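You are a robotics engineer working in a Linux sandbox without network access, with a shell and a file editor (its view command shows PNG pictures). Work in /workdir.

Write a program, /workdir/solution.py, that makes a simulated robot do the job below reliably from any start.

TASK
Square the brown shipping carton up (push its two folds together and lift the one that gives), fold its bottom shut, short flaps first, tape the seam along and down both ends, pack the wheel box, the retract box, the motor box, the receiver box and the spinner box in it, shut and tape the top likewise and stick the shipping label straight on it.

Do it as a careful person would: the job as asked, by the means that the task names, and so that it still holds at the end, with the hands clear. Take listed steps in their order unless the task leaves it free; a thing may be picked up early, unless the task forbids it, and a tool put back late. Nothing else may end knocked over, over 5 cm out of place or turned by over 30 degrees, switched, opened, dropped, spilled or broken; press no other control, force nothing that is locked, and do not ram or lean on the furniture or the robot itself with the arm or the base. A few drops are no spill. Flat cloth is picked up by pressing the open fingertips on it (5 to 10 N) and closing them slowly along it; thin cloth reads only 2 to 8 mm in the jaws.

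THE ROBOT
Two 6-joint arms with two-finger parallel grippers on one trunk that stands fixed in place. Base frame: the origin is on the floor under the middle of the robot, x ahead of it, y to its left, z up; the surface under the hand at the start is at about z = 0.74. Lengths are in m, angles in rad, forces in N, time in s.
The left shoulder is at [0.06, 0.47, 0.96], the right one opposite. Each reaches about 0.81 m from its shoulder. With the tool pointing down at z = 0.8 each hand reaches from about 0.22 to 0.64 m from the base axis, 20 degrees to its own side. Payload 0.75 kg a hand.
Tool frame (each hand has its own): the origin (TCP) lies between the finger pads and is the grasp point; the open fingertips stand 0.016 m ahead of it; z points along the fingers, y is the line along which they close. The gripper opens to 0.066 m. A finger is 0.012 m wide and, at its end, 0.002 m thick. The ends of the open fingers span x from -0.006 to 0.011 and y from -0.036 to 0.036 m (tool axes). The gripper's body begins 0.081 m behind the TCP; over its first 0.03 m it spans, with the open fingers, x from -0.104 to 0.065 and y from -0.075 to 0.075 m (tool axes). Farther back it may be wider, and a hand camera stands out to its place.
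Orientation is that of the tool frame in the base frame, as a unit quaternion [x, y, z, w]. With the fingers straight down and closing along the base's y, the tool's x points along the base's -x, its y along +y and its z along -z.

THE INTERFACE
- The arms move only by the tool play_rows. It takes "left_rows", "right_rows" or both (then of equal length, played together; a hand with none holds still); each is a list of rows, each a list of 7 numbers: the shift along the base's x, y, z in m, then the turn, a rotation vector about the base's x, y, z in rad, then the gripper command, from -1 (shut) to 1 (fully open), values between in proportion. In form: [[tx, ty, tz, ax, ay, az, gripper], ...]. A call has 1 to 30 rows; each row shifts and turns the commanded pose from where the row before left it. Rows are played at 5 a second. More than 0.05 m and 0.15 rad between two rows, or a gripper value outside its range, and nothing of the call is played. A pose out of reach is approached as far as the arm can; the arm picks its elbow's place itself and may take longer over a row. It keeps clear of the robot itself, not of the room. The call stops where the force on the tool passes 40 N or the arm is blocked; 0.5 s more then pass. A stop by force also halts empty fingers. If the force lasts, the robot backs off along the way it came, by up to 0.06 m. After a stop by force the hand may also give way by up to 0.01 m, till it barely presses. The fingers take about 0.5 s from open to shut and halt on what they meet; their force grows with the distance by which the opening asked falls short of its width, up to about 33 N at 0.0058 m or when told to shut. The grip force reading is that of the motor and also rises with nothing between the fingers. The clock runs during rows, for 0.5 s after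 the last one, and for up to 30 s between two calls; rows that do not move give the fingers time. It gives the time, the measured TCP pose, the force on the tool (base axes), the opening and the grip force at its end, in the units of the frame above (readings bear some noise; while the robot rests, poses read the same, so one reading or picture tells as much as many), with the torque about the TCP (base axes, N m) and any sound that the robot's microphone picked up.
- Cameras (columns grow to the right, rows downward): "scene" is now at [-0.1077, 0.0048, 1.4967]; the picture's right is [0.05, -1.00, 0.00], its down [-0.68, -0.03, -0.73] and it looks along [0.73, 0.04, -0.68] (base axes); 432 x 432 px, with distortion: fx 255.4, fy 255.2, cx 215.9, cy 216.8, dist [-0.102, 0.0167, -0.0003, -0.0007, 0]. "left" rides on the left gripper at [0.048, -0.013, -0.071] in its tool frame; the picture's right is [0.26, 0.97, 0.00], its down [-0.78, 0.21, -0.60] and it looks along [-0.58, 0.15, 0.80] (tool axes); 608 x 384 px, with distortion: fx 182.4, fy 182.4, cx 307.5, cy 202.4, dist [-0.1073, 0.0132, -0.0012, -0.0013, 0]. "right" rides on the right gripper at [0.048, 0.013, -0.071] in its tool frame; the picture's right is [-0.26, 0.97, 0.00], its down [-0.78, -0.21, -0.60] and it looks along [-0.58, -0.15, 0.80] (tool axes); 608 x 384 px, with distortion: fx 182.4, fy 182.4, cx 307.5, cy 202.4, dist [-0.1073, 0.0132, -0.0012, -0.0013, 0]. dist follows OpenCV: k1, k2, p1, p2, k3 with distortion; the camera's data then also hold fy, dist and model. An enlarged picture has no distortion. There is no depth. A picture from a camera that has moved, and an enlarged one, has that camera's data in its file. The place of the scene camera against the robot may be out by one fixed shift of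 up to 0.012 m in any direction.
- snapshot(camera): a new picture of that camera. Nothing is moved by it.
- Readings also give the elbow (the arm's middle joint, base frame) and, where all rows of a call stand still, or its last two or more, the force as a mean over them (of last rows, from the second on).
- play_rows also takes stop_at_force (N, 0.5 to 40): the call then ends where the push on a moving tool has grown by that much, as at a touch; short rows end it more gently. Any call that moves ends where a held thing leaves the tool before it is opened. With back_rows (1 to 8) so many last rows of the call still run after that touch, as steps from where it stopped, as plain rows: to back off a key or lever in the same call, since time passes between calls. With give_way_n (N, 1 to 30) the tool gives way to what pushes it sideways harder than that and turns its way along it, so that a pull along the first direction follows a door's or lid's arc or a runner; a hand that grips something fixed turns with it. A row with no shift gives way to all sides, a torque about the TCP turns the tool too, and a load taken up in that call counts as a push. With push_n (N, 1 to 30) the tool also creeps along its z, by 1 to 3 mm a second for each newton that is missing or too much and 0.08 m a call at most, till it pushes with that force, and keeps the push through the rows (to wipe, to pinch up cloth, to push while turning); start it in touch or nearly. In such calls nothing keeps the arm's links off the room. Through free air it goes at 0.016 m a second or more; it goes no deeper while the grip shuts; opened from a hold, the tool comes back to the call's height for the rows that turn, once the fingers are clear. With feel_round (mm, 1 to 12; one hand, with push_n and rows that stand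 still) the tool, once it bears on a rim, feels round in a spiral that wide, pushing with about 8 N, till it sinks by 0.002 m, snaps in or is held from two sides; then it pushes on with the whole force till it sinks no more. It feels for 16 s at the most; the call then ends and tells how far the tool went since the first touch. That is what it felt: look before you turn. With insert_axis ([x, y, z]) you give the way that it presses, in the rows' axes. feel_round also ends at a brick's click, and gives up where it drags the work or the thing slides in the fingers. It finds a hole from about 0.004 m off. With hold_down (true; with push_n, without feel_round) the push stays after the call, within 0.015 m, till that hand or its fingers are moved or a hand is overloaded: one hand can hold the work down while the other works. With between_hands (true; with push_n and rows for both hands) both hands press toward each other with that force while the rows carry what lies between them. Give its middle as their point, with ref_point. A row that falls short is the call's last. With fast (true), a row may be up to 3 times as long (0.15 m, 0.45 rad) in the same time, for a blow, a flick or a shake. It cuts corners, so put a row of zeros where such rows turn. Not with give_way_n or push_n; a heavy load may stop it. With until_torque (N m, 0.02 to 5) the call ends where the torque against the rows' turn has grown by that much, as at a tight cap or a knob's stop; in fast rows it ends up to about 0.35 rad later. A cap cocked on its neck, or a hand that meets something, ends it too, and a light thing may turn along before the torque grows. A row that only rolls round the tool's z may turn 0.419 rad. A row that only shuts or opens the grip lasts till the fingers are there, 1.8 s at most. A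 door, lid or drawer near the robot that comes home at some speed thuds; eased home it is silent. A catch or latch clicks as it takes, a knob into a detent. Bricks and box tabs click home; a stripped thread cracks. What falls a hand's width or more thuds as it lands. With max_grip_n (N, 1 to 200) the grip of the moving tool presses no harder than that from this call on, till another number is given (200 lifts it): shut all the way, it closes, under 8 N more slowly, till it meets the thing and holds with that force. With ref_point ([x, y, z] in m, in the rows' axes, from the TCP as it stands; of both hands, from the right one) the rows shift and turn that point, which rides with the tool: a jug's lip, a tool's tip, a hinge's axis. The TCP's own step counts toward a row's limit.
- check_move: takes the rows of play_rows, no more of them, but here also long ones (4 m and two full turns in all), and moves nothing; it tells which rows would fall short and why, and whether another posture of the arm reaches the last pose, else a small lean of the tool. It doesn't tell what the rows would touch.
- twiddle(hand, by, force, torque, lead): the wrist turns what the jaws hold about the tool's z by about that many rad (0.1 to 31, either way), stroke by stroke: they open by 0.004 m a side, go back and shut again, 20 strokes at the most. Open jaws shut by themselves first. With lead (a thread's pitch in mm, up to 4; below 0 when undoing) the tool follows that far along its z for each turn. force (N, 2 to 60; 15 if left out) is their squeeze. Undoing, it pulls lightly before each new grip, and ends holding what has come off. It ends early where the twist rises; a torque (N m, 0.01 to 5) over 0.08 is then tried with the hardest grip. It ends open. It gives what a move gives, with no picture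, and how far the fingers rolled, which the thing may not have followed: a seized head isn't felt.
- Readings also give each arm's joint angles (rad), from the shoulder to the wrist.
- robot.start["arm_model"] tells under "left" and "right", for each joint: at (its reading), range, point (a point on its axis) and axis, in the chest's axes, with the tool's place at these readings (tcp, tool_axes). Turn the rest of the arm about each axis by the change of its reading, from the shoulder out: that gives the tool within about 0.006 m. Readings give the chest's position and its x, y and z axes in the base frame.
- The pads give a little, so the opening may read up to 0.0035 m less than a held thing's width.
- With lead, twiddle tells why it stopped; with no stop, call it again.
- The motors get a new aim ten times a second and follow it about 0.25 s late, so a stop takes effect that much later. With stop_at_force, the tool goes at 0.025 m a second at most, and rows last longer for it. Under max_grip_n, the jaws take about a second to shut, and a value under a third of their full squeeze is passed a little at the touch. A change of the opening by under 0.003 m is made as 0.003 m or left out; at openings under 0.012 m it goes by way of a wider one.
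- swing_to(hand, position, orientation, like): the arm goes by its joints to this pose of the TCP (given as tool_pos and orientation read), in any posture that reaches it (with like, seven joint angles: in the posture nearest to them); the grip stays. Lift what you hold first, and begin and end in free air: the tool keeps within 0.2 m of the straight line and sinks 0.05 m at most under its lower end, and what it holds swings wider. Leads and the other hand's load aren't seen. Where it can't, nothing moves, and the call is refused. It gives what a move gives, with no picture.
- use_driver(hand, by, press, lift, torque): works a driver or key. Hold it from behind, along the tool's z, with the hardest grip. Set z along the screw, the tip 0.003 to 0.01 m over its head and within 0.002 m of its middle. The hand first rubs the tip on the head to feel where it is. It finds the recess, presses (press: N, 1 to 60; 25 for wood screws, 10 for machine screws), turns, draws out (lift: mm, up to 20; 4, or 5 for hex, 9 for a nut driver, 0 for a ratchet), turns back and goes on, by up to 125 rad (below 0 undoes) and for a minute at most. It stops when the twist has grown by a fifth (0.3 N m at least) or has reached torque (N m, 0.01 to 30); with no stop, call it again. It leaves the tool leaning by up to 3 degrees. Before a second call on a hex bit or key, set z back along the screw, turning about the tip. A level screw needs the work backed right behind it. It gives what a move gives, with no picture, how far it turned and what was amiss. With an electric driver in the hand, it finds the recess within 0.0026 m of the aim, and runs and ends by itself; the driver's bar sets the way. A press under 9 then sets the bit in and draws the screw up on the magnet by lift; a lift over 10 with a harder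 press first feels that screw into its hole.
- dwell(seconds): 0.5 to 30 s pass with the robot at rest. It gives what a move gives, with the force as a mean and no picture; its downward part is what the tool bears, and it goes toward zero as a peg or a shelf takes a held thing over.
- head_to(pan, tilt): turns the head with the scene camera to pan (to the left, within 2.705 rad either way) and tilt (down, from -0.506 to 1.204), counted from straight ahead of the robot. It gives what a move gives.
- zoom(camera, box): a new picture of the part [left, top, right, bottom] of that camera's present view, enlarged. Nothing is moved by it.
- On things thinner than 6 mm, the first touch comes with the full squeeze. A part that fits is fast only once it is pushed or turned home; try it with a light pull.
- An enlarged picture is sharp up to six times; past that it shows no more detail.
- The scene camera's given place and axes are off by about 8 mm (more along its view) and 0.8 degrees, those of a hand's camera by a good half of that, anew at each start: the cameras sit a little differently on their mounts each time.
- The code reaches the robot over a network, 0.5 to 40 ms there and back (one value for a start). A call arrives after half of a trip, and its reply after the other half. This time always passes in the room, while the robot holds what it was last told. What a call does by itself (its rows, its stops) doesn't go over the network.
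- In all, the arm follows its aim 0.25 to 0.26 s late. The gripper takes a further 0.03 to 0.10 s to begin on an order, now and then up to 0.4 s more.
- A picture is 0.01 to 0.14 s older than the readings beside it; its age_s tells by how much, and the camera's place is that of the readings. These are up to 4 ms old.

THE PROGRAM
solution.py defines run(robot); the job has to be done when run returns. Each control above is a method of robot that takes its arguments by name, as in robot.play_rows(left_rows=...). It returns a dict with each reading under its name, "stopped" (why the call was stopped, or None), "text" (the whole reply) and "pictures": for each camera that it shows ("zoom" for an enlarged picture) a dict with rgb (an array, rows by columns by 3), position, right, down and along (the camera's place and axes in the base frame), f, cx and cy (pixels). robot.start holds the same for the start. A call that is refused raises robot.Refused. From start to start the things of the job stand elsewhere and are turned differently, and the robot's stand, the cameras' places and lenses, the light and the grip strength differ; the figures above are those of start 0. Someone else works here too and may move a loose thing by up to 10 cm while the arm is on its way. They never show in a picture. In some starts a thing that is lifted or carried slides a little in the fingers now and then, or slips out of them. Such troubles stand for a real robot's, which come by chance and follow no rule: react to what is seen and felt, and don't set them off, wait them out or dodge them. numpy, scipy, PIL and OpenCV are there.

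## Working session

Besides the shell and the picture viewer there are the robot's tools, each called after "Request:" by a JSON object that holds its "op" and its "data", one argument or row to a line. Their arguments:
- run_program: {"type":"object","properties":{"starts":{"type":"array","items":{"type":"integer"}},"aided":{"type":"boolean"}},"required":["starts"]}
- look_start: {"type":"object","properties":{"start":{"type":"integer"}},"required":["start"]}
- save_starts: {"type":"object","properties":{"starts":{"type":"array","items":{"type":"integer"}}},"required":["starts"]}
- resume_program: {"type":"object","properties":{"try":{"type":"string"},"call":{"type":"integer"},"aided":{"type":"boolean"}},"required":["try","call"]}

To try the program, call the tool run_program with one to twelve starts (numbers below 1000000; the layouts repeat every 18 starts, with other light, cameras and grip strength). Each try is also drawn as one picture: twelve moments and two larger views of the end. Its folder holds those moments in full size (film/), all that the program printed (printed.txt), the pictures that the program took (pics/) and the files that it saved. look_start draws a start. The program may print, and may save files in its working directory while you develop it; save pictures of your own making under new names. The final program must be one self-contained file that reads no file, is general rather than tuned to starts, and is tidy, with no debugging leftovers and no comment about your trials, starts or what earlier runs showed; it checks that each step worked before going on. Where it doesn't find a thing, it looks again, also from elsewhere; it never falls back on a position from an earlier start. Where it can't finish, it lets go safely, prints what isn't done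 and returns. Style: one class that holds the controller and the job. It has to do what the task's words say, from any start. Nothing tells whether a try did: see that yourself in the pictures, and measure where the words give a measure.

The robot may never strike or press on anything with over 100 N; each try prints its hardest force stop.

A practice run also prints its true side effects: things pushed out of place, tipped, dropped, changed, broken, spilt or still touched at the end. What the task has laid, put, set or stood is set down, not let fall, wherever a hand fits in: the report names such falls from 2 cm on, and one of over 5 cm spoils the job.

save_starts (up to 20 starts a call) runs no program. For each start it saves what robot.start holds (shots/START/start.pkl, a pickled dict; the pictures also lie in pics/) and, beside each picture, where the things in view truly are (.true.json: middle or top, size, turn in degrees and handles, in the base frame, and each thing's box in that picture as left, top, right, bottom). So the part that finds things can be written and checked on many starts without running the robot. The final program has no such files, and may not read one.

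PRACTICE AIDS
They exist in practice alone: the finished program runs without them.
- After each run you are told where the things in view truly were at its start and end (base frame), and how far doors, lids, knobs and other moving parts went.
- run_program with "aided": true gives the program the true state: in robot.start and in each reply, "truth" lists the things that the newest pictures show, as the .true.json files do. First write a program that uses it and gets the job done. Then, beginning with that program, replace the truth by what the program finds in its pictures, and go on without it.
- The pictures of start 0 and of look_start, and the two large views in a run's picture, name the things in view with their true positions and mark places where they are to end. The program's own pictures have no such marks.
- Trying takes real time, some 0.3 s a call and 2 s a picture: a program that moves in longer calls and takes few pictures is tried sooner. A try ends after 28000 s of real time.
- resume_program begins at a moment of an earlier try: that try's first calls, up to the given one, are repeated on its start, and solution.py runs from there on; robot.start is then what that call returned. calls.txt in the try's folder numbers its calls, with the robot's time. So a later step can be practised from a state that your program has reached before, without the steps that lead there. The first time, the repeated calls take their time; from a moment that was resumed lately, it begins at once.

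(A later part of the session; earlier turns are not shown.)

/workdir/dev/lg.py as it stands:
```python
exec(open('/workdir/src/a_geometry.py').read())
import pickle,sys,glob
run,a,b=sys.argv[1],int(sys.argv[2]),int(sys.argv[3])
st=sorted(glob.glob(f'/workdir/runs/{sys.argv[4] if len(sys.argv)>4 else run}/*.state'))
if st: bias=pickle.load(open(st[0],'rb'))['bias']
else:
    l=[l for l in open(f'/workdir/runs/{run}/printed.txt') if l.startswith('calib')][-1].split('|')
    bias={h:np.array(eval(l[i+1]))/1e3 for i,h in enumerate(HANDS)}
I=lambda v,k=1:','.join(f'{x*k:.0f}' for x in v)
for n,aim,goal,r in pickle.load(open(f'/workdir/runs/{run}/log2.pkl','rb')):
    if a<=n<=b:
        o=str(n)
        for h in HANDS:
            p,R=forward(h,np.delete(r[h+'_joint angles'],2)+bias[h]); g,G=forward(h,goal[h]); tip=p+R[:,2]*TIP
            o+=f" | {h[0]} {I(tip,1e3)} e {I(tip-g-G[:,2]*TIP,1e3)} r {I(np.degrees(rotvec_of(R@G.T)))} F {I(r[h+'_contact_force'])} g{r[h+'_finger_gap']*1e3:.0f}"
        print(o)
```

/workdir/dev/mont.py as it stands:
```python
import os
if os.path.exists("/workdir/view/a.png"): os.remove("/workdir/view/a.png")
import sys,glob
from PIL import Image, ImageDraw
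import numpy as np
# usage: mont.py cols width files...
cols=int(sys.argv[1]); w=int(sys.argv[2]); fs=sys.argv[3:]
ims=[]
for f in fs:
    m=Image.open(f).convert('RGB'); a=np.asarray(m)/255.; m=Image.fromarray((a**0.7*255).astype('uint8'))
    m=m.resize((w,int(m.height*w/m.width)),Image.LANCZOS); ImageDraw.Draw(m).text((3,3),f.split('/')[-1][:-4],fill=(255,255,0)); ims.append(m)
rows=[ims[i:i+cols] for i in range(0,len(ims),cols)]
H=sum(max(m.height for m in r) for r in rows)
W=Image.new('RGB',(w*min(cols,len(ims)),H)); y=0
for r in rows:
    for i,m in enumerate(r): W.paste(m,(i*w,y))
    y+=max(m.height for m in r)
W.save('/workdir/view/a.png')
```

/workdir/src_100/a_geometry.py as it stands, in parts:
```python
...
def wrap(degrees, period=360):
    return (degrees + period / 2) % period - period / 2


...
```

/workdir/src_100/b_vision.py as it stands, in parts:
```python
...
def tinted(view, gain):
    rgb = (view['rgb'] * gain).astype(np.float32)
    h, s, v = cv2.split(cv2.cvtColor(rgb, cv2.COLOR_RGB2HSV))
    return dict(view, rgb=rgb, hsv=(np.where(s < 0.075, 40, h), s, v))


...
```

```bash
cd /workdir && sed -n '54,114p' runs/100_start49/printed.txt | cut -c1-150 | grep -v 'heard'; python dev/lg.py 100_start49 480 490 | cut -d'|' -f1,3
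```

```text
SAVED 14flare 317 t 405
   f41 wheel scene q1.00 err 3,2 0 z -1
   f42 wheel right q0.94 err 8,1 -0 z -8
   f43 wheel scene q1.00 err 2,2 -0 z -0
   f44 wheel right q0.97 err 5,1 -0 z -6
   f45 wheel scene q1.00 err 1,2 0 z -0
   f46 wheel right q0.91 err 5,0 -0 z -6
   f47 wheel scene q1.00 err 3,2 1 z -1
   f48 wheel right q0.98 err 2,-1 0 z -3
   f49 wheel right q1.00 err 2,-2 0 z -2
   [384] f50 see1 q0.75 371,60,40,89 u -18,-0,-17,5: ktf=-16 fbf=90 ftf=-19 lw=92 rbf=90 true 371,60,792 yaw 40
   f52 wheel right q0.70 err -0,1 0 z 1
[398] stowed wheel 425,106,762 yaw 40.0 tilt 0 | s,w 71,-0 age 0 g 66 hand 329,-381,1063 e -1,-1,3 T 0,0,0,0,0,0
SAVED 15stow 398 t 502
   f53 retract scene q0.96 err 2,3 0 z -0
   f54 retract right q0.91 err 2,0 -1 z -1
   f55 retract right q0.93 err 2,-1 -0 z -3
   [416] f56 see1 q0.75 371,60,40,89 u -18,-0,-17,5: ktf=-16 ftf=-19 lw=92 rbf=90 true 371,60,792 yaw 40
   f58 retract right q0.70 err 14,13 -0 z 1
[434] stowed retract 424,103,793 yaw -139.0 tilt 0 | s,w 68,-2 age 0 g 66 hand 328,-381,1063 e -2,-1,3 T 0,0,0,0,0,0
SAVED 16stow 434 t 540
   f59 motor scene q1.00 err 2,2 -0 z 0
   f60 motor right q0.80 err 1,2 0 z -3
   f61 motor right q0.82 err 1,2 -0 z -2
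   [452] f62 see1 q0.74 371,60,41,89 u -18,-0,-17,5: kbf=90 ktf=-16 fbf=90 ftf=-19 lw=92 rbf=90 true 371,60,792 yaw 40
   f64 motor right q0.94 err 2,4 -0 z -5
[465] stowed motor 365,55,766 yaw -139.0 tilt 3 | s,w -8,-0 age 0 g 66 hand 328,-380,1063 e -2,0,3 T 0,0,0,0,0,0
SAVED 17stow 465 t 571
   f65 receiver scene q0.19 err 9,6 34 z -0
   f66 receiver right q0.60 err 1,2 0 z 0
   f67 receiver right q0.14 err 10,8 26 z 0
   f68 receiver right q0.68 err 2,3 -0 z -1
   f69 receiver right q0.90 err 1,2 1 z -0
   f70 receiver right q0.90 err 1,3 0 z -1
  <489 play_rows> stopped in row 1 (right hand): the force on the tool passed its limit at 40 N (the readings are from after the stop); the commanded 
Trouble: a move was cut short (stopped in row 1 (right hand): the force on the tool passed its limit at 40 N (the readings are from after the stop); t
   [500] f78 see3 q0.83 371,59,41,90 u -17,-1,-0,4: ktf=-16 ftf=-19 lbf=90 lw=92 in 369,58,748 yaw 40
   f79 receiver scene q0.16 err 9,6 25 z -0
   f80 receiver right q0.62 err 2,2 0 z -0
   f81 receiver right q0.14 err 10,7 26 z -0
   f82 receiver right q0.65 err 3,2 -0 z -1
   f83 receiver scene q0.17 err 8,6 27 z 0
Trouble: the receiver box is not found.
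   [523] f91 see3 q0.84 371,59,41,90 u -17,-1,0,4: ktf=-16 ftf=-19 lbf=90 lw=92 in 369,58,748 yaw 40
   f92 receiver scene q0.14 err 11,8 39 z -0
   f93 receiver right q0.59 err 2,2 0 z -1
   f94 receiver right q0.16 err 11,6 26 z -0
   f95 receiver right q0.66 err 3,3 -0 z -1
   f96 receiver right q0.98 err 1,2 0 z -1
   f97 receiver right q0.92 err 1,2 0 z -1
  <548 play_rows> stopped in row 2 (right hand): the force on the tool passed its limit at 46 N (the readings are from after the stop); the commanded 
Trouble: a move was cut short (stopped in row 2 (right hand): the force on the tool passed its limit at 46 N (the readings are from after the stop); t
   [559] f105 see3 q0.82 371,60,41,90 u -18,-1,1,4: ktf=-16 ftf=-19 lbf=90 lw=92 in 369,58,748 yaw 40
   f106 receiver scene q0.15 err 9,14 -42 z -0
   f107 receiver right q0.62 err 1,2 -0 z 0
   f108 receiver right q0.12 err 10,8 26 z -0
   f109 receiver right q0.56 err 3,4 -0 z -0
   f110 receiver scene q0.17 err 9,15 -42 z -0
Trouble: the receiver box is not found.
GAVE UP
                                                                                                                                                      
481 | r 485,-326,787 e -1,1,2 r 0,-0,0 F -1,0,5 g66
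482 | r 485,-327,786 e -1,1,1 r 0,0,-0 F -9,-0,7 g66
483 | r 486,-327,786 e -0,1,1 r 0,0,-0 F -8,-0,9 g66
485 | r 487,-327,786 e 1,0,5 r 0,0,-1 F -2,-3,17 g66
486 | r 486,-326,785 e 0,0,5 r 0,0,-1 F -4,-3,23 g66
487 | r 488,-327,785 e 1,0,4 r 0,0,-1 F -9,-2,30 g66
488 | r 488,-327,785 e 2,0,4 r 0,0,-1 F -13,-3,34 g66
489 | r 489,-326,786 e 3,1,5 r 0,0,-1 F -4,-1,6 g66
490 | r 489,-326,787 e 0,0,1 r 0,-0,-0 F -4,0,5 g66
```

```bash
cd /workdir && sed -n '84,100p' runs/100_start54/printed.txt | cut -c1-150; python dev/lg.py 100_start54 484 501 | cut -d'|' -f1,3
```

```text
   f66 receiver right q0.95 err -1,1 -0 z -2
[459] stowed receiver 429,114,821 yaw -139.0 tilt 0 | s,w 78,-0 age 0 g 66 hand 329,-377,1065 e -1,3,5 T 0,0,0,0,0,0
SAVED 18stow 459 t 578
   f67 spinner scene q0.78 err -2,-1 1 z -0
   f68 spinner right q0.62 err 7,5 0 z -2
   f69 spinner right q0.63 err 7,4 0 z -1
   [483] f70 see1 q0.79 369,63,41,89 u -16,-1,-17,2: kbf=90 ktf=-17 ftf=-16 lw=92 true 372,64,792 yaw 40
   f72 spinner right q0.71 err 1,1 2 z -8
[501] stowed spinner 361,52,807 yaw -50.0 tilt 3 | s,w -14,-3 age 0 g 66 hand 328,-377,1064 e -2,3,4 T 0,0,0,0,0,0
SAVED 19stow 501 t 619
   [504] f73 see1 q0.82 369,63,40,89 u -16,-1,-17,2: ktf=-17 ftf=-16 lbf=90 lw=92 rbf=90 true 372,64,792 yaw 40
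   [570] f75 see3 q0.35 369,63,40,89 u 48,90,48,90: kbf=90 ktf=-17 ftf=-6 ltf=54 rtf=56 in 312,151,748 yaw 354
Trouble: the carton is not seen in the shape that it should have.
   [579] f83 see3 q0.76 312,149,-5,87 u -5,93,-16,95: kbf=90 ktf=-17 ftf=-6 ltf=54 rtf=56 in 312,151,748 yaw 354
Trouble: the right hand cannot reach [0.155 0.164 0.964].
   [588] f91 see3 q0.79 312,149,-5,87 u -5,91,-17,95: kbf=90 ktf=-17 ftf=-6 ltf=54 rtf=56 in 312,151,748 yaw 354
Trouble: the right hand cannot reach [0.155 0.162 0.964].
484 | r 371,70,966 e -3,3,-12 r -1,1,0 F 6,16,2 g54
485 | r 374,67,975 e 0,0,-3 r -0,0,-0 F 4,7,-3 g54
486 | r 374,67,979 e 1,-0,1 r 0,-0,-0 F 9,16,3 g54
488 | r 355,49,889 e -0,-2,9 r 1,-0,-0 F -4,-8,-1 g54
489 | r 354,50,877 e -1,-1,-3 r -0,0,0 F -6,-13,-1 g54
490 | r 357,52,882 e 2,1,3 r 0,-0,-0 F -4,-9,-2 g54
491 | r 357,55,883 e 2,3,4 r 1,-0,0 F 2,6,2 g54
492 | r 355,51,879 e -0,-1,-0 r -0,0,-0 F 2,4,1 g54
493 | r 355,50,831 e -1,-1,-2 r -0,0,0 F 1,1,3 g54
494 | r 354,50,832 e -1,-2,-1 r -0,0,-0 F -2,-6,-1 g54
495 | r 356,52,834 e 0,0,1 r 0,-0,0 F -3,-7,-0 g54
496 | r 367,61,807 e -2,-3,-3 r -0,1,-0 F -4,-7,3 g54
497 | r 367,61,805 e -2,-3,-5 r -0,1,-0 F -5,-6,2 g66
498 | r 363,60,972 e -3,0,-13 r -1,1,-0 F 1,1,-5 g66
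500 | r 328,-377,1048 e -2,3,4 r 0,1,-0 F 7,3,3 g66
```

```bash
cd /workdir && python dev/lg.py 100_start54 505 545; ls runs/100_start54/film runs/100_start49/pics | head -30 | tr '\n' ' '; ls runs/100_start49/ | tr '\n' ' ' | cut -c1-600
```

```text
505 | l 449,185,898 e -2,2,-3 r 2,1,0 F 1,-1,4 g0 | r 253,-33,898 e -3,-1,-1 r -2,1,-1 F 0,1,4 g0
506 | l 449,180,899 e -1,-2,-2 r 0,0,-0 F 6,-3,0 g0 | r 256,-33,894 e -0,-1,-5 r -1,0,0 F 3,8,-1 g0
507 | l 451,183,897 e 0,0,-4 r -0,0,-0 F 9,-4,-1 g0 | r 255,-32,896 e -1,1,-3 r -0,0,0 F 3,9,-1 g0
508 | l 450,184,899 e -0,1,-2 r -0,0,-0 F 2,-2,-4 g0 | r 255,-32,896 e -1,1,-3 r -0,0,0 F 3,9,-2 g0
509 | l 393,136,846 e 4,5,4 r -0,-1,1 F -1,2,5 g0 | r 311,24,837 e -6,5,5 r 1,-0,0 F -4,-2,12 g0
510 | l 392,136,840 e 2,5,-2 r 0,0,1 F -2,1,4 g0 | r 311,24,837 e -6,5,5 r 1,-0,0 F -3,-2,12 g0
511 | l 385,129,840 e -5,-2,-2 r 0,0,-0 F -2,-1,4 g0 | r 307,17,836 e 12,16,28 r 4,-3,-0 F 1,2,18 g0
512 | l 382,126,839 e -7,-4,-3 r 0,0,-1 F -4,-1,4 g0 | r 293,0,835 e 13,12,36 r 4,-3,-1 F 2,-4,27 g0
513 | l 394,139,838 e 4,9,-4 r 1,0,1 F 0,2,5 g0 | r 309,25,837 e -1,11,29 r 3,-1,0 F -5,-4,23 g0
514 | l 390,135,839 e 0,4,-3 r 1,0,0 F -2,2,4 g0 | r 307,13,960 e -3,-1,-8 r -2,1,-0 F 1,1,-4 g0
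515 | l 390,135,838 e 0,4,-4 r 1,0,0 F -1,1,4 g0 | r 427,-26,976 e -38,23,-10 r -3,-34,53 F -9,-9,-4 g0
516 | l 390,135,838 e 0,4,-4 r 1,0,0 F -1,1,4 g0 | r 462,-49,978 e -3,1,-8 r -2,1,-0 F -10,-8,-2 g0
517 | l 390,135,838 e 0,4,-4 r 1,0,0 F -0,-0,3 g0 | r 462,-49,941 e -3,1,-5 r -1,0,-0 F 2,1,3 g0
518 | l 390,135,838 e 0,4,-4 r 1,0,0 F -1,-0,4 g0 | r 440,-25,889 e -5,1,-5 r -1,0,-1 F 1,1,2 g0
519 | l 390,135,838 e 0,4,-4 r 1,0,0 F -1,0,4 g0 | r 443,-27,893 e -2,-1,-1 r -0,0,0 F -7,-6,-1 g0
520 | l 390,135,838 e 0,4,-4 r 1,0,0 F 0,2,4 g0 | r 445,-26,894 e -0,0,-0 r 0,-0,0 F -6,-4,0 g0
521 | l 390,135,838 e 0,4,-4 r 1,0,0 F -0,0,5 g0 | r 443,-24,895 e 1,-1,-1 r 0,0,-0 F -4,-4,0 g0
522 | l 390,135,838 e 0,4,-4 r 1,0,0 F -1,0,4 g0 | r 440,-21,894 e 1,-1,-3 r -0,0,-0 F -1,-3,-3 g0
523 | l 389,135,837 e 0,4,-5 r 1,0,0 F -0,3,4 g0 | r 440,-17,897 e 4,-1,-1 r -0,-0,-1 F -1,-2,-4 g0
524 | l 389,135,837 e 0,4,-5 r 1,0,0 F -1,1,4 g0 | r 438,-16,898 e 5,-3,-2 r -0,-0,-0 F 12,7,-2 g0
525 | l 389,135,837 e 0,4,-5 r 1,0,0 F -0,2,5 g0 | r 435,-12,901 e 4,-1,1 r -0,-0,-1 F 12,6,-2 g0
526 | l 389,135,837 e -1,4,-5 r 1,0,0 F -1,1,4 g0 | r 431,-10,898 e 3,-3,-3 r -0,0,-1 F 11,5,-1 g0
527 | l 389,135,837 e -1,4,-5 r 1,0,0 F -2,2,4 g0 | r 427,-7,898 e 2,-3,-3 r -0,0,-1 F 0,-6,-4 g0
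528 | l 388,134,837 e -2,4,-5 r 1,0,0 F -2,2,5 g0 | r 427,-3,902 e 4,-2,1 r -0,-0,-0 F 2,-7,-3 g0
529 | l 387,134,837 e -2,3,-5 r 1,0,-0 F -2,3,6 g0 | r 425,-1,902 e 4,-3,2 r -0,-0,-0 F 5,-3,-0 g0
530 | l 386,133,837 e -3,3,-5 r 1,1,-0 F -3,2,7 g0 | r 423,4,903 e 5,-1,4 r 1,-0,-1 F 6,-4,3 g0
531 | l 386,133,837 e -3,2,-5 r 1,1,-0 F -2,3,7 g0 | r 415,7,898 e 0,-1,-0 r -0,-0,-1 F 3,-7,2 g0
532 | l 385,133,837 e -4,2,-5 r 1,1,-0 F -4,4,8 g0 | r 412,11,894 e 3,-5,-1 r -0,0,-1 F -4,-15,1 g0
533 | l 385,133,837 e -5,2,-5 r 1,1,-0 F -3,4,9 g0 | r 411,16,888 e 8,-6,-2 r -0,0,-1 F -4,-19,0 g0
534 | l 385,134,837 e -5,3,-5 r 1,1,-0 F -5,4,11 g0 | r 413,19,884 e 14,-9,1 r -0,-0,-2 F 7,-11,4 g0
535 | l 396,146,838 e 7,15,-4 r 1,0,1 F -2,7,9 g0 | r 358,55,875 e -36,22,-1 r 0,0,4 F 3,-5,5 g0
536 | l 396,144,838 e 7,13,-4 r 1,0,1 F 0,4,7 g0 | r 366,51,868 e -25,15,1 r 1,1,3 F -3,-3,2 g0
537 | l 396,143,838 e 6,12,-4 r 1,0,1 F -0,4,6 g0 | r 394,36,856 e 5,-3,-1 r 0,0,-1 F -2,-3,2 g0
538 | l 396,143,838 e 6,12,-4 r 1,0,1 F 0,4,6 g0 | r 379,32,819 e -10,-8,-24 r -3,1,0 F 0,-0,2 g0
539 | l 388,133,970 e -1,2,-5 r 2,1,-0 F 2,-0,-4 g0 | r 379,32,817 e -9,-8,-25 r -4,1,0 F -1,-1,3 g0
540 | l 276,178,989 e 0,1,2 r 0,-0,0 F 3,-5,1 g0 | r 378,32,817 e -10,-8,-26 r -4,2,0 F -1,-2,2 g0
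541 | l 276,180,947 e 1,3,0 r 1,-0,1 F -0,-1,3 g0 | r 378,31,816 e -10,-9,-27 r -4,2,0 F -1,-2,3 g0
542 | l 296,156,895 e -0,3,-1 r 1,0,0 F -2,4,2 g0 | r 378,31,816 e -10,-9,-27 r -4,2,0 F -1,-1,2 g0
543 | l 298,153,895 e 1,1,-1 r 0,-0,0 F -2,5,1 g0 | r 378,31,816 e -10,-9,-27 r -4,2,0 F -0,-1,2 g0
544 | l 297,150,896 e -1,0,-1 r 0,0,-0 F -2,6,-1 g0 | r 378,31,816 e -10,-9,-27 r -4,2,0 F -2,-1,2 g0
545 | l 300,147,898 e -1,-1,0 r -0,0,-0 F -3,4,-1 g0 | r 378,31,816 e -10,-9,-27 r -4,2,0 F -2,-2,2 g0
runs/100_start49/pics: 000_left.json 000_left.png 000_right.json 000_right.png 000_scene.json 000_scene.png 003_scene.json 003_scene.png 004_zoom.json 004_zoom.png 005_left.json 005_left.png 006_right.json 006_right.png 008_left.json 008_left.png 009_right.json 009_right.png 011_left.json 011_left.png 012_right.json 012_right.png 015_left.json 015_left.png 016_right.json 016_right.png 018_left.json 018_left.png 019_right.json 01calibrate.state 02slide.state 03pop.state 04stand.state 05twist.state 06start.state 07fold.state 08carry.state 09crease.state 10hold.state 11tape.state 12roll.state 13carry.state 14flare.state 15stow.state 16stow.state 17stow.state calls.txt film film.png fit001.jpg fit002.jpg fit003.jpg fit004.jpg fit005.jpg fit006.jpg fit007.jpg fit008.jpg fit009.jpg fit010.jpg fit011.jpg fit012.jpg fit013.jpg fit014.jpg fit015.jpg fit016.jpg fit017.jpg fit018.jpg fit019.jpg fit020.jpg fit021.jpg fit022.jpg fit023.jpg fit024.jpg fit025.jpg fit026.jpg fit027.jpg fit028.jpg fit029.jpg fit030.jpg fit031.jpg f
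```

```bash
cd /workdir && python dev/mont.py 3 430 runs/100_start54/fit068.jpg runs/100_start54/fit071.jpg runs/100_start54/fit072.jpg runs/100_start49/fit065.jpg runs/100_start49/fit066.jpg runs/100_start49/fit070.jpg; grep -n "^BOXES" -A3 src/*.py; grep -n "def likeness" -B22 -A22 src/b_vision.py; grep -n "def box_layers" -A10 src/*.py
```

```text
src/b_vision.py:4:BOXES = {'wheel': vec(0.085, 0.054, 0.03), 'retract': vec(0.08, 0.048, 0.032), 'motor': vec(0.075, 0.054, 0.04),
src/b_vision.py-5-         'receiver': vec(0.066, 0.044, 0.024), 'spinner': vec(0.056, 0.054, 0.042)}
src/b_vision.py-6-LABEL = vec(0.114, 0.076, 0.0004)
src/b_vision.py-7-LABEL_LEVEL = TABLE + 0.075
106-    axes = np.column_stack([picture['right'], picture['down'], picture['along']])
107-    return tinted({'rgb': cv2.GaussianBlur(rgb.astype(np.float32) / 255, (0, 0), 0.7), 'f': f, 'centre': centre,
108-                   'pose': (np.array(picture['position']), axes)}, gain)
109-
110-
111-def tinted(view, gain):
112-    rgb = (view['rgb'] * gain).astype(np.float32)
113-    h, s, v = cv2.split(cv2.cvtColor(rgb, cv2.COLOR_RGB2HSV))
114-    return dict(view, rgb=rgb, hsv=(np.where(s < 0.075, 40, h), s, v))
115-
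116-
117-def eye(view, bias, slip):
118-    """Where the camera truly was, given the joints' errors and its own error on its mount."""
119-    pose = view['mount'][0] + slip[:3], spin(slip[3:]) @ view['mount'][1]
120-    return compose(forward(view['camera'], view['joints'] + bias), pose) if view['camera'] in HANDS else pose
121-
122-
123-def project(view, points):
124-    seen = (points - view['pose'][0]) @ view['pose'][1]
125-    return view['centre'] + view['f'] * seen[..., :2] / np.maximum(seen[..., 2:], 0.01)
126-
127-
128:def likeness(view, *colours, dark=0):
129-    """1 where the view has one of the colours, `dark` where the dark robot may hide them, -1 elsewhere."""
130-    h, s, v = view['hsv']
131-    like = np.where((s < 0.3) & (v < 0.26) | (v < 0.08), dark, -1).astype(np.float32)
132-    for hue, spread, pale, rich, dim in (COLOURS[c] for c in colours):
133-        like[(np.abs(wrap(h - hue)) < spread) & (s > pale) & (s < rich) & (v > dim)] = 1
134-    return like
135-
136-
137-def paint(drawing, shape):
138-    cover = np.zeros(shape, np.uint8)
139-    for solid in np.clip(drawing * 16, -1e6, 1e6).astype(np.int32):
140-        cv2.fillConvexPoly(cover, cv2.convexHull(solid), 1, shift=4)
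141-    return cover
142-
143-
144-def sample(image, pixels):
145-    return map_coordinates(image, [pixels[..., 1], pixels[..., 0]], order=1)
146-
147-
148-def trace(view, like, drawing, reach):
149-    """Match points of the drawn solids' common outline with edges of the coloured area near them."""
150-    marks = []
src/b_vision.py:67:def box_layers(name):
src/b_vision.py-68-    return [(CUBE[None] * BOXES[name], [name])]
src/b_vision.py-69-
src/b_vision.py-70-
src/b_vision.py-71-def label_solids(droop):
src/b_vision.py-72-    """The label in three parts, hanging from its -x end."""
src/b_vision.py-73-    parts = [turn(Y, droop * k) @ X * LABEL[0] / 3 for k in (0, 1, 1.3)]
src/b_vision.py-74-    ends = np.cumsum([-X * LABEL[0] / 2] + parts, axis=0)
src/b_vision.py-75-    return np.array([block(end + part / 2, part, Y * LABEL[1], Z * LABEL[2]) for end, part in zip(ends, parts)])
src/b_vision.py-76-
src/b_vision.py-77-
```

View /workdir/view/a.png

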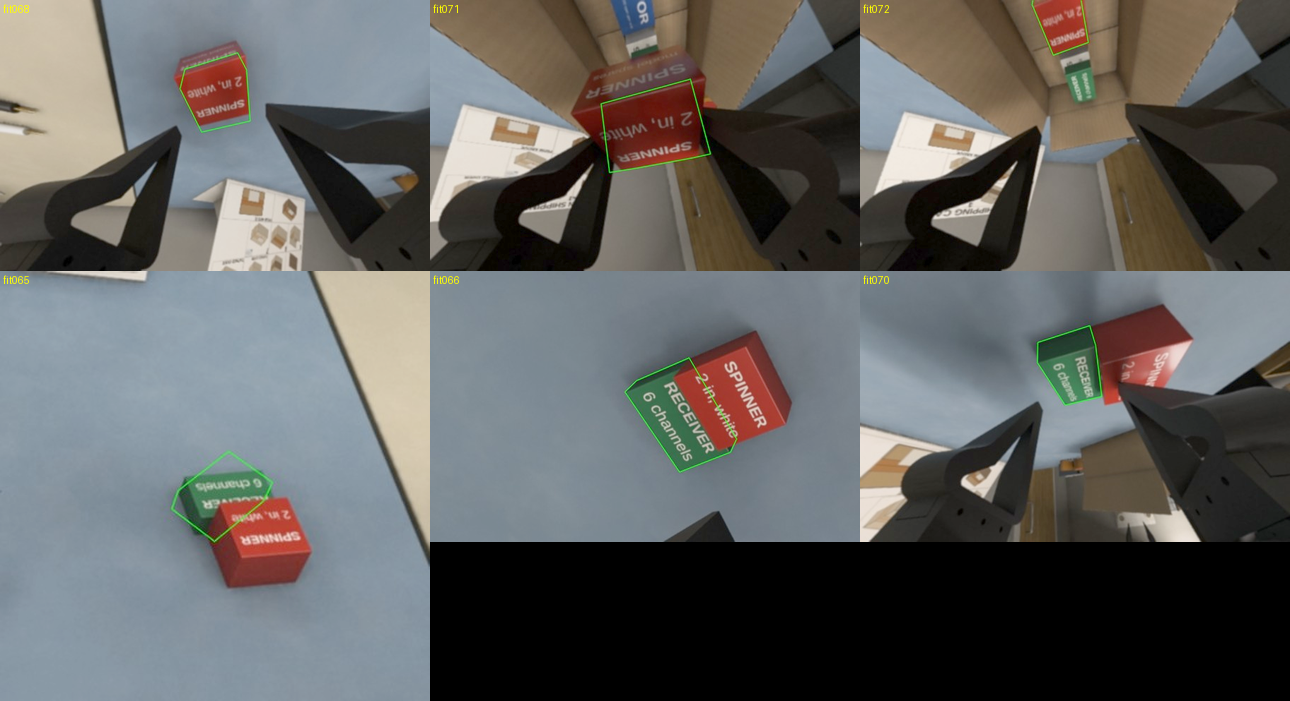

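```bash
cd /workdir && sed -n '1,30p' src/b_vision.py | cut -c1-170; sed -n '148,210p' src/b_vision.py; ls runs/100_start54/pics | grep right.png | tail -12 | tr '\n' ' '
```

```text
# Carton: half its inner length, width and height, the flaps' length and the board's thickness.
LONG, WIDE, TALL, FLAP, BOARD = 0.12, 0.085, 0.0467, 0.085, 0.004
DIAGONAL = bearing(vec(LONG + BOARD, WIDE + BOARD))
BOXES = {'wheel': vec(0.085, 0.054, 0.03), 'retract': vec(0.08, 0.048, 0.032), 'motor': vec(0.075, 0.054, 0.04),
         'receiver': vec(0.066, 0.044, 0.024), 'spinner': vec(0.056, 0.054, 0.042)}
LABEL = vec(0.114, 0.076, 0.0004)
LABEL_LEVEL = TABLE + 0.075
LABEL_GRASP = tip_at(X * (0.014 - LABEL[0] / 2), turn(Z, -30) @ frame(X, y=Z))
ROLL = vec(-0.1085, 0.058, 0)
GUN_CENTRE, GUN_WEIGHT = vec(-0.12, 0.045, 0), 3.5
GUN_PINCH, GUN_LEAN = vec(-0.19, 0.0335, -0.016), 42
CARD_RGB = vec(0.6, 0.47, 0.32)

# Colours: hue and its spread in degrees, least and most saturation, least brightness.
COLOURS = {'warm': (31, 22, 0.2, 0.7, 0.2), 'carton': (31, 11, 0.3, 0.64, 0.08), 'tape': (34, 9, 0.62, 1.1, 0.12), 'gun': (3, 12, 0.27, 1.1, 0.12),
           'wheel': (48, 8, 0.55, 1.1, 0.2), 'retract': (40, 100, -1, 0.17, 0.27), 'motor': (219, 10, 0.48, 1.1, 0.08),
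           'receiver': (140, 30, 0.27, 1.1, 0.08), 'spinner': (3, 12, 0.45, 1.1, 0.12), 'label': (40, 100, -1, 0.17, 0.55)}
FINGERS = np.array([[[x, y * side, z] for xs, ys, z in (((-0.003, 0.009), (0.033, 0.035), 0.015),
                                                        ((-0.006, 0.0155), (0.033, 0.044), -0.013))
                     for x in xs for y in ys] for side in (-1, 1)])
CUBE = np.array([[i, j, k] for i in (-0.5, 0.5) for j in (-0.5, 0.5) for k in (-0.5, 0.5)])


def block(middle, *edges):
    return middle + CUBE @ np.array(edges)


def slab(start, end, rise, thickness):
    """A board that stands on the line from start to end."""
    return block((start + end + rise + thickness) / 2, end - start, rise, thickness)
def trace(view, like, drawing, reach):
    """Match points of the drawn solids' common outline with edges of the coloured area near them."""
    marks = []
    for k, solid in enumerate(drawing):
        hull = cv2.convexHull(solid.astype(np.float32), returnPoints=False).ravel()
        for i, j in zip(hull, np.roll(hull, -1)):
            count = min(200, round(np.linalg.norm(solid[j] - solid[i]) / 5))
            marks += [(k, i, j, (n + 0.5) / count) for n in range(count)]
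    marks = np.reshape(marks, (-1, 4))
    (k, i, j), t = marks[:, :3].T.astype(int), marks[:, 3:]
    points, along = drawing[k, i] * (1 - t) + drawing[k, j] * t, drawing[k, j] - drawing[k, i]
    normals = along[:, ::-1] * vec(1, -1) / np.linalg.norm(along, axis=1, keepdims=True)
    cover = paint(drawing, like.shape).astype(np.float32)
    outer = (sample(cover, points + 2 * normals) + sample(cover, points + 5 * normals) < 0.2) \
        & (sample(cover, points - normals) > 0.5)
    span = np.arange(-reach - 3, reach + 3.1, 0.5)
    lines = points[:, None] + normals[:, None] * span[:, None]
    kind = sample(like, lines)
    rgb = np.stack([sample(view['rgb'][..., c], lines) for c in range(3)], -1)
    strength = np.linalg.norm(rgb[:, 7:-5] - rgb[:, 5:-7], axis=2) * (kind[:, :-12] > 0.5) * (kind[:, 12:] < -0.5)
    strength = strength * (1 - 0.5 * (span[6:-6] / reach) ** 2)
    found = outer & (strength.max(1) > 0.01)
    edges = lines[np.arange(len(lines)), 6 + strength.argmax(1)]
    open_to_view = outer & (np.abs(kind[:, [0, -1]]).min(1) > 0.5)
    return (k[found], i[found], j[found], t[found], normals[found], edges[found]), (found | open_to_view).sum()


def overlay(draw, guess, spread, likes):
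    """Roughly the parameters for which the drawn solids cover most of the coloured area and least else."""
    small = [like[::2, ::2] for like in likes]

    def score(x):
        return sum(like[paint(d / 2, like.shape) > 0].sum() for like, d in zip(small, draw(x)))

    x, best = guess, score(guess)
    for size in (1, 0.5, 0.25, 0.12, 0.06):
        for _ in range(12):
            before = best
            for step in np.r_[np.diag(spread), -np.diag(spread)] * size:
                if (new := score(x + step)) > best:
                    x, best = x + step, new
            if best == before:
                break
    return x, best


def fit(draw, x, guess, spread, views, likes, reaches):
    """The parameters that lay the outlines on the edges, and the share of the outlines that then has an edge."""
    for reach in reaches:
        traces = [trace(*seen, reach) for seen in zip(views, likes, draw(x))]

        def errors(x):
            gaps = [((d[k, i] * (1 - t) + d[k, j] * t - edges) * normals).sum(1)
                    for d, ((k, i, j, t, normals, edges), _) in zip(draw(x), traces)]
            gaps = np.concatenate(gaps)
            return np.r_[gaps / (1 + (3 * gaps / reach) ** 2) ** 0.25, 2 * (x - guess) / spread]

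        result = least_squares(errors, x, x_scale=spread, max_nfev=6)
        x = result.x
    near = np.abs(result.fun[:-len(x)]) < 1.3
    return x, near.sum() / max(20, sum(count for _, count in traces))


450_right.png 452_right.png 461_right.png 469_right.png 478_right.png 482_right.png 490_right.png 498_right.png 509_right.png 514_right.png 528_right.png 541_right.png 
```

```bash
cd /workdir && grep -A14 'SAVED 23tape' runs/100_start53/printed.txt | cut -c1-140; f=$(ls runs/100_start53/fit*.jpg | tail -14); echo $f | tr ' ' '\n' | xargs -n1 basename | tr '\n' ' '; ls runs/100_start53/pics | grep png | tail -22 | tr '\n' ' '
```

```text
SAVED 23tape 794 t 996
   tape far .################ ok [True]
   tape near ################# ok [True]
Trouble: the label is not found.
   [812] f121 see3 q0.80 354,62,37,90 u 105,95,86,96: ktf=89 ftf=89 lbf=90 ltf=90 lw=92 in 346,59,748 yaw 36
Trouble: the label is not found.
   [826] f132 see3 q0.83 354,61,36,90 u 98,91,86,91: ktf=89 ftf=89 lbf=90 ltf=90 lw=92 in 346,59,748 yaw 36
Trouble: the label is not found.
   [840] f143 see3 q0.77 354,62,37,90 u 101,92,85,93: ktf=89 ftf=89 lbf=90 ltf=90 lw=92 in 346,59,748 yaw 36
Trouble: the label is not found.
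GAVE UP
                                                                                                                                            
fit133.jpg fit134.jpg fit135.jpg fit136.jpg fit137.jpg fit138.jpg fit139.jpg fit140.jpg fit141.jpg fit142.jpg fit143.jpg fit144.jpg fit145.jpg fit146.jpg 867_zoom.png 868_zoom.png 869_zoom.png 870_zoom.png 871_zoom.png 872_zoom.png 873_scene.png 874_zoom.png 875_left.png 876_zoom.png 877_zoom.png 881_zoom.png 882_zoom.png 883_zoom.png 884_zoom.png 885_zoom.png 886_zoom.png 887_scene.png 888_zoom.png 889_left.png 890_zoom.png 891_zoom.png 
```

```bash
cd /workdir && d=runs/100_start53; python dev/mont.py 4 320 $d/pics/887_scene.png $d/pics/888_zoom.png $d/fit144.jpg $d/pics/889_left.png $d/pics/890_zoom.png $d/fit145.jpg $d/pics/891_zoom.png $d/fit146.jpg; cat dev/dv.py | cut -c1-200 | head -60
```

```text
import os, pickle, traceback, time
from PIL import Image
np.set_printoptions(precision=3, suppress=True, linewidth=200)
DRY='dry' in os.getcwd()
def variant(): return int(os.getcwd().split('start')[-1].split('_')[0].split('/')[0])//18
def I(v,k=1): return ','.join(f'{x*k:.0f}' for x in v)
def _drawn(view,drawing):
    o=(np.clip(view['rgb'],0,1)*255).astype(np.uint8).copy()
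    for s in drawing: cv2.polylines(o,[cv2.convexHull((np.clip(s,-1e4,1e4)*16).astype(np.int32))],True,(0,255,0),1,cv2.LINE_AA,4)
    return o
_fit=fit; _K=[0]; LASTQ=[1]
def fit(draw,x,guess,spread,views,likes,reaches):
    if DRY: return guess.copy(),1.0
    x,q=_fit(draw,x,guess,spread,views,likes,reaches); _K[0]+=1; LASTQ[0]=q
    ims=[_drawn(v,d) for v,d in list(zip(views,draw(x)))[:3]]
    Image.fromarray(np.hstack([cv2.resize(m,(m.shape[1]*384//m.shape[0],384)) for m in ims])).save(f'fit{_K[0]:03d}.jpg',quality=90)
    return x,q
if DRY: overlay=lambda draw,guess,spread,likes:(guess.copy(),1)
class Dev(Packer):
    def __init__(s,robot,state=None,n=0):
        s.n=n; s.log=[]; s.v={}; s.last=robot.start; s.T={}; s.verbose=False; s.tracing=''
        Packer.__init__(s,robot)
        if state:
            if '_start' not in state: state=state.replace('/','_start%s/'%('5' if DRY else os.getcwd().split('start')[-1].split('_')[0]))
            d=pickle.load(open('/workdir/runs/'+state+'.state','rb')); now=s.now; s.__dict__.update(d); s.now=s.now if DRY else now
    def call(s,name,**k):
        r=Packer.call(s,name,**k); s.heard+='rip snap' if DRY else ''; s.n+=1; s.last=r
        if r.get('truth'): s.T.update({t['name'].replace('brown shipping carton ',''):dict(t,n=s.n) for t in r['truth']})
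        if name=='play_rows': s.log.append((s.n,dict(s.aim),dict(s.goal),{k:v for k,v in r.items() if k not in('pictures','text','truth')}))
        ex=[l for l in r['text'].split('\n') if not l.startswith(('stops so far','clock','left_','right_','chest','head pan','left joints allow','right joints allow','picture','zoom','camera')) and 't
        if ex and name not in('zoom','snapshot'): print(f'  <{s.n} {name}>',' / '.join(ex).replace('out of reach, approached as far as the arm can','OOR')[:200])
        if s.tracing and name=='play_rows':
            s.show('',[h for h in HANDS if h+'_rows' in k])
            if s.tracing!='-': s.flaps(only=s.tracing,snap=True)
        return r
    def save(s,name):
        d={k:v for k,v in s.__dict__.items() if k not in('robot','log','last','tracing','verbose') and not callable(v)}; d['now']={k:v for k,v in s.now.items() if k!='pictures'}
        pickle.dump(d,open(name+'.state','wb')); print('SAVED',name,s.n,'t',round(s.now['clock']))
    def show(s,tag='',hands=HANDS):
        o=f'[{s.n}] {tag}'
        for h in hands:
            m=s.miss(h); o+=f' | {h[0]} p {I(s.pose(h)[0],1e3)} e {I(m[:3],1e3)} r {I(np.degrees(m[3:]))}'+(f' T {I(s.trim[h],1e3)}' if abs(s.trim[h]).max()>0.03 else '')+f' g {s.gap(h)*1e3:.0f}'
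        print(o)
    def peek(s,P,size,name,cam='scene'):
        v=s.look(cam,P,size)
        if not DRY: Image.fromarray((np.clip(v['rgb'],0,1)*255).astype(np.uint8)).save(name+'.png'); pickle.dump(dict(v,hsv=None,truth=s.last.get('truth')),open(name+'.pkl','wb'))
        return v
    def true_carton(s):
        ok=lambda k:k in s.T and s.T[k]['n']>=s.n-2
        for a,b in(('front wall','back wall'),('left wall','right wall')):
            if ok(a) and ok(b): return f" true {I((vec(*s.T[a]['centre'])+s.T[b]['centre'])/2,1e3)} yaw {s.T.get('inside',{}).get('yaw',0)+180:.0f}"
        return f" in {I(s.T['inside']['top'],1e3)} yaw {s.T['inside']['yaw']+180:.0f}" if ok('inside') else ''
    def flaps(s,tag='',snap=False,only='flap'):
        if snap: s.look('scene')
        o='   '+str(tag)+':'
        for k,t in sorted(s.T.items()):
            if 'now' in t and (only in k or k=='left wall') and (abs(t['now'])>2 or k=='front bottom flap') and t['n']>=s.n-3: o+=' '+''.join(w[0] if w!='back' else 'k' for w in k.split())+f"={t['now'
        print(o+s.true_carton())
    def survey(s,cameras=CAMERAS,**k):
```

View /workdir/view/a.png

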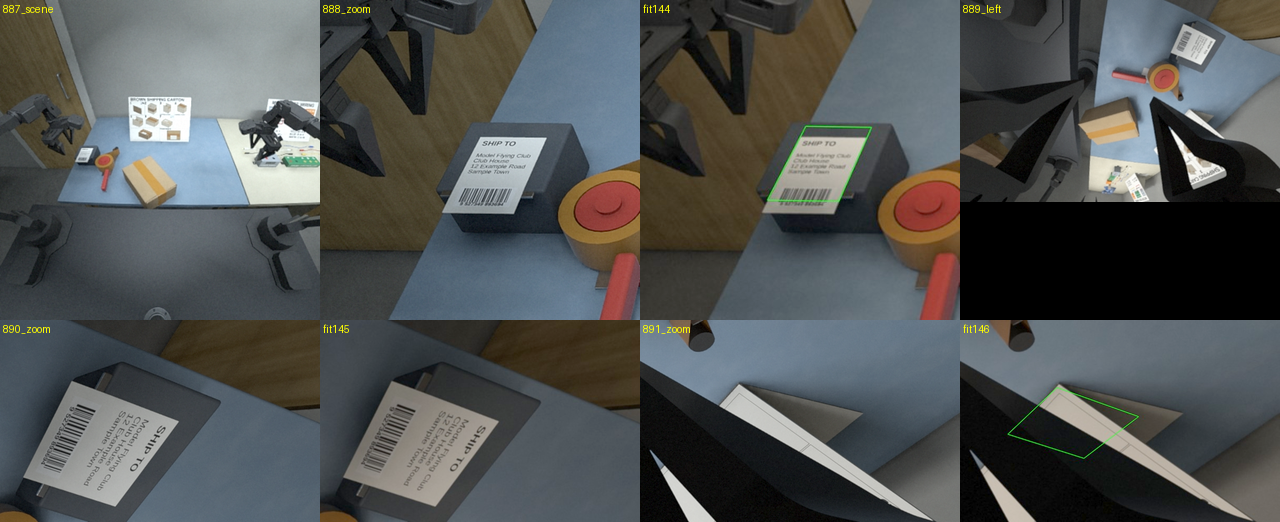

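```bash
cd /workdir && cat > dev/hs.py <<'E'
import sys,glob,pickle,cv2,numpy as np,json
for f in ['a_geometry','b_vision']: exec(open(f'/workdir/src/{f}.py').read())
def load(run,n):
    st=pickle.load(open(sorted(glob.glob(f'/workdir/runs/{run}/*.state'))[0],'rb'))
    f=glob.glob(f'/workdir/runs/{run}/pics/{n}_*.png')[0]; j=json.load(open(f[:-3]+'json'))
    return st,j,cv2.imread(f)[...,::-1].copy()
E
python - <<'E'
exec(open('/workdir/dev/hs.py').read())
import itertools
ims=[]
for run,n in (('100_start54',478),('100_start54',490),('100_start54',482)):
    st,j,im=load(run,n)
    v=tinted({'rgb':cv2.GaussianBlur(im.astype(np.float32)/255,(0,0),0.7)},st['gain']['right']); h,s,val=v['hsv']
    red=(np.abs(wrap(h-3))<12)|(np.abs(wrap(h-345))<15)
    o=(np.clip(v['rgb'],0,1)*255).astype(np.uint8); m=o.copy()
    m[red&(s>0.2)&(val>0.08)]=(0,0,255); m[red&(s>0.3)&(val>0.12)]=(0,255,0); m[(np.abs(wrap(h-3))<12)&(s>0.45)&(val>0.12)]=(255,255,0)
    ims.append(np.vstack([o,m])[:,120:500])
cv2.imwrite('/workdir/view/a.png',np.hstack(ims)[...,::-1])
for n in (888,890):
    st,j,im=load('100_start53',n); g=st['gain']['scene' if n==888 else 'left']; v=tinted({'rgb':im.astype(np.float32)/255},g); h,s,val=v['hsv']
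    print(g,np.histogram(val[s<0.17],np.arange(0.1,0.8,0.05))[0])
E
```

```text
[1.02939874 0.91515772 0.8139713 ] [15803  5158  2259   643  1332   521   476  1178   964  1445  1266  1205
  1243]
[0.93001463 0.864692   0.80785148] [22623  4103  1970  1972  3088  6494  7639  7338  7474  2863     5     0
     0]
```

View /workdir/view/a.png

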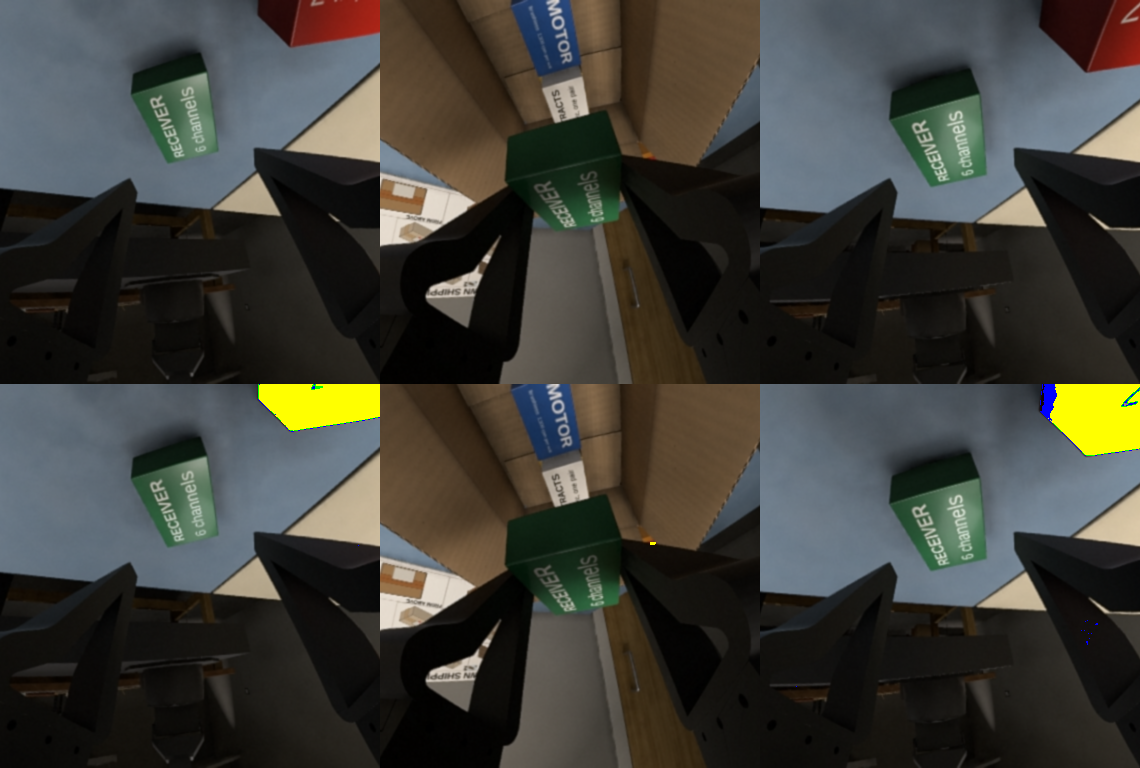

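```bash
cd /workdir && python - <<'E'
exec(open('/workdir/dev/hs.py').read())
ims=[]
for run,n in (('100_start54',509),('100_start54',514),('100_start54',528)):
    st,j,im=load(run,n)
    v=tinted({'rgb':cv2.GaussianBlur(im.astype(np.float32)/255,(0,0),0.7)},st['gain']['right']); h,s,val=v['hsv']
    red=(np.abs(wrap(h-352))<23)
    o=(np.clip(v['rgb'],0,1)*255).astype(np.uint8); m=o.copy()
    m[red&(s>0.2)&(val>0.08)]=(0,0,255); m[red&(s>0.3)&(val>0.1)]=(0,255,0); m[(np.abs(wrap(h-3))<12)&(s>0.45)&(val>0.12)]=(255,255,0)
    ims.append(np.vstack([o[:260],m[:260]])[:,150:480])
cv2.imwrite('/workdir/view/a.png',np.hstack(ims)[...,::-1])
E
```

```text
(no output)
```

View /workdir/view/a.png

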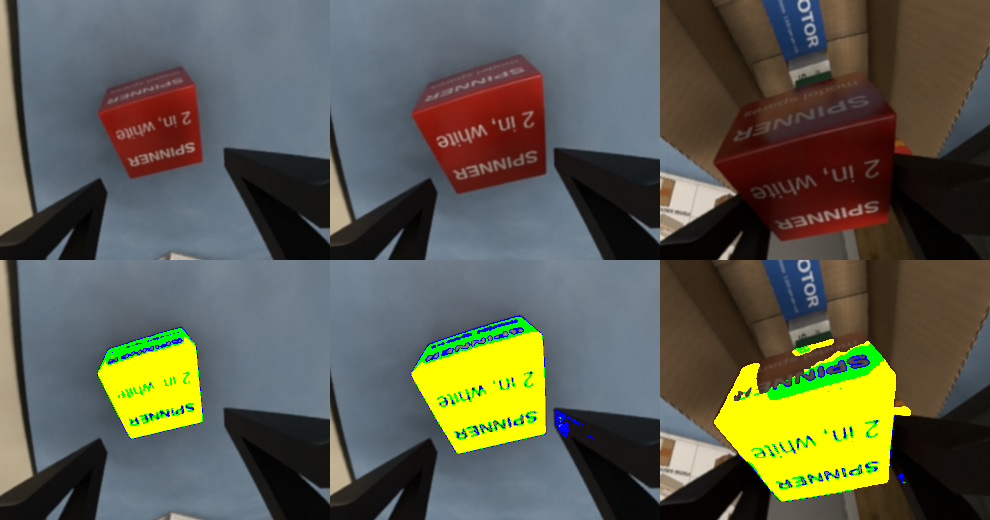

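```bash
cd /workdir && sed -n '/SAVED 19stow/,$p' runs/100_start55/printed.txt | cut -c1-170 | head -64
```

```text
SAVED 19stow 526 t 636
   [529] f77 see1 q0.82 372,62,42,88 u -15,0,-17,6: ktf=-17 ftf=-16 lw=92 rbf=90 true 371,66,792 yaw 42
   [593] f78 see3 q0.70 360,56,39,89 u 56,89,48,90: ktf=46 ftf=53 lbf=90 ltf=89 lw=92 in 357,58,748 yaw 39
SAVED 20fold 593 t 714
   [595] f79 see1 q1.00 361,56,38,89 u 55,89,47,90: kbf=90 ktf=46 ftf=53 lbf=90 ltf=89 lw=92 rtf=92 in 357,58,748 yaw 39
   [603] f80 see1 q0.99 361,56,39,89 u 89,90,90,90: kbf=90 ktf=89 fbf=90 ftf=90 lbf=90 ltf=90 lw=92 rtf=92 in 356,58,748 yaw 39
SAVED 21hold 603 t 727
  <627 play_rows> heard: rip
  <630 play_rows> heard: rip
  <631 play_rows> heard: rip
  <644 play_rows> heard: rip
  <645 play_rows> heard: rip
  <646 play_rows> heard: rip, rip
  <647 play_rows> heard: rip, rip
  <651 play_rows> heard: rip
Trouble: the roller does not get down the far wall.
  <655 play_rows> heard: snap
   [674] f92 see3 q0.77 357,50,40,90 u 99,88,89,91: ktf=90 ftf=90 lbf=90 ltf=90 lw=92 in 353,54,748 yaw 40
   [676] f93 see1 q0.93 357,52,40,90 u 99,88,89,91: kbf=90 ktf=90 ftf=90 lbf=90 ltf=90 lw=92 rtf=92 in 353,54,748 yaw 40
   [683] f94 see1 q0.96 358,55,40,89 u 89,90,88,90: kbf=90 ktf=90 fbf=90 ftf=90 lbf=90 ltf=90 lw=92 rtf=92 in 354,57,748 yaw 41
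SAVED 22hold 683 t 838
  <707 play_rows> heard: rip
  <709 play_rows> heard: rip
  <711 play_rows> heard: rip
  <724 play_rows> heard: rip
  <725 play_rows> heard: rip
  <726 play_rows> heard: rip, rip
  <727 play_rows> heard: rip, rip
  <728 play_rows> heard: rip
  <731 play_rows> heard: rip
Trouble: the roller does not get down the far wall.
  <735 play_rows> heard: snap
   [754] f106 see3 q0.83 356,49,42,90 u 97,88,89,91: ktf=90 ftf=90 lbf=90 ltf=90 lw=92 in 351,54,748 yaw 42
   [756] f107 see1 q0.90 355,51,42,90 u 97,87,89,91: kbf=90 ktf=90 ftf=90 lbf=90 ltf=90 lw=92 rtf=91 in 351,54,748 yaw 42
   [764] f108 see1 q0.95 357,56,42,90 u 89,90,88,90: kbf=90 ktf=90 fbf=90 ftf=90 lbf=90 ltf=90 lw=92 rtf=91 in 354,59,748 yaw 43
SAVED 23hold 764 t 949
  <788 play_rows> heard: rip
  <790 play_rows> heard: rip
  <792 play_rows> heard: rip
  <805 play_rows> heard: rip
  <806 play_rows> heard: rip
  <807 play_rows> heard: rip, rip
  <808 play_rows> heard: rip, rip
  <812 play_rows> heard: rip
Trouble: the roller does not get down the far wall.
  <816 play_rows> heard: snap
   [835] f120 see3 q0.80 356,52,43,91 u 95,87,88,91: ktf=90 ftf=90 lbf=90 ltf=90 lw=92 in 352,57,748 yaw 44
   [837] f121 see1 q0.90 355,54,43,90 u 95,87,88,91: kbf=90 ktf=90 ftf=90 lbf=90 ltf=90 lw=92 rtf=91 in 352,57,748 yaw 44
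   [842] f122 see1 q0.94 358,59,43,90 u 89,90,88,90: kbf=90 ktf=90 fbf=90 ftf=90 lbf=90 ltf=90 lw=92 rtf=91 in 355,62,748 yaw 44
SAVED 24hold 842 t 1058
  <865 play_rows> heard: rip
  <867 play_rows> heard: rip
  <869 play_rows> heard: rip
  <879 play_rows> heard: rip
  <880 play_rows> heard: rip
  <881 play_rows> heard: rip, rip
  <882 play_rows> heard: rip
  <883 play_rows> heard: rip
  <886 play_rows> heard: rip
  <888 play_rows> heard: rip
  <890 play_rows> heard: rip
  <896 play_rows> heard: snap
   [913] f127 see3 q0.78 358,56,43,90 u 101,89,91,95: ktf=90 ftf=90 lbf=90 ltf=90 lw=91 in 354,60,748 yaw 44
SAVED 25tape 913 t 1162
```

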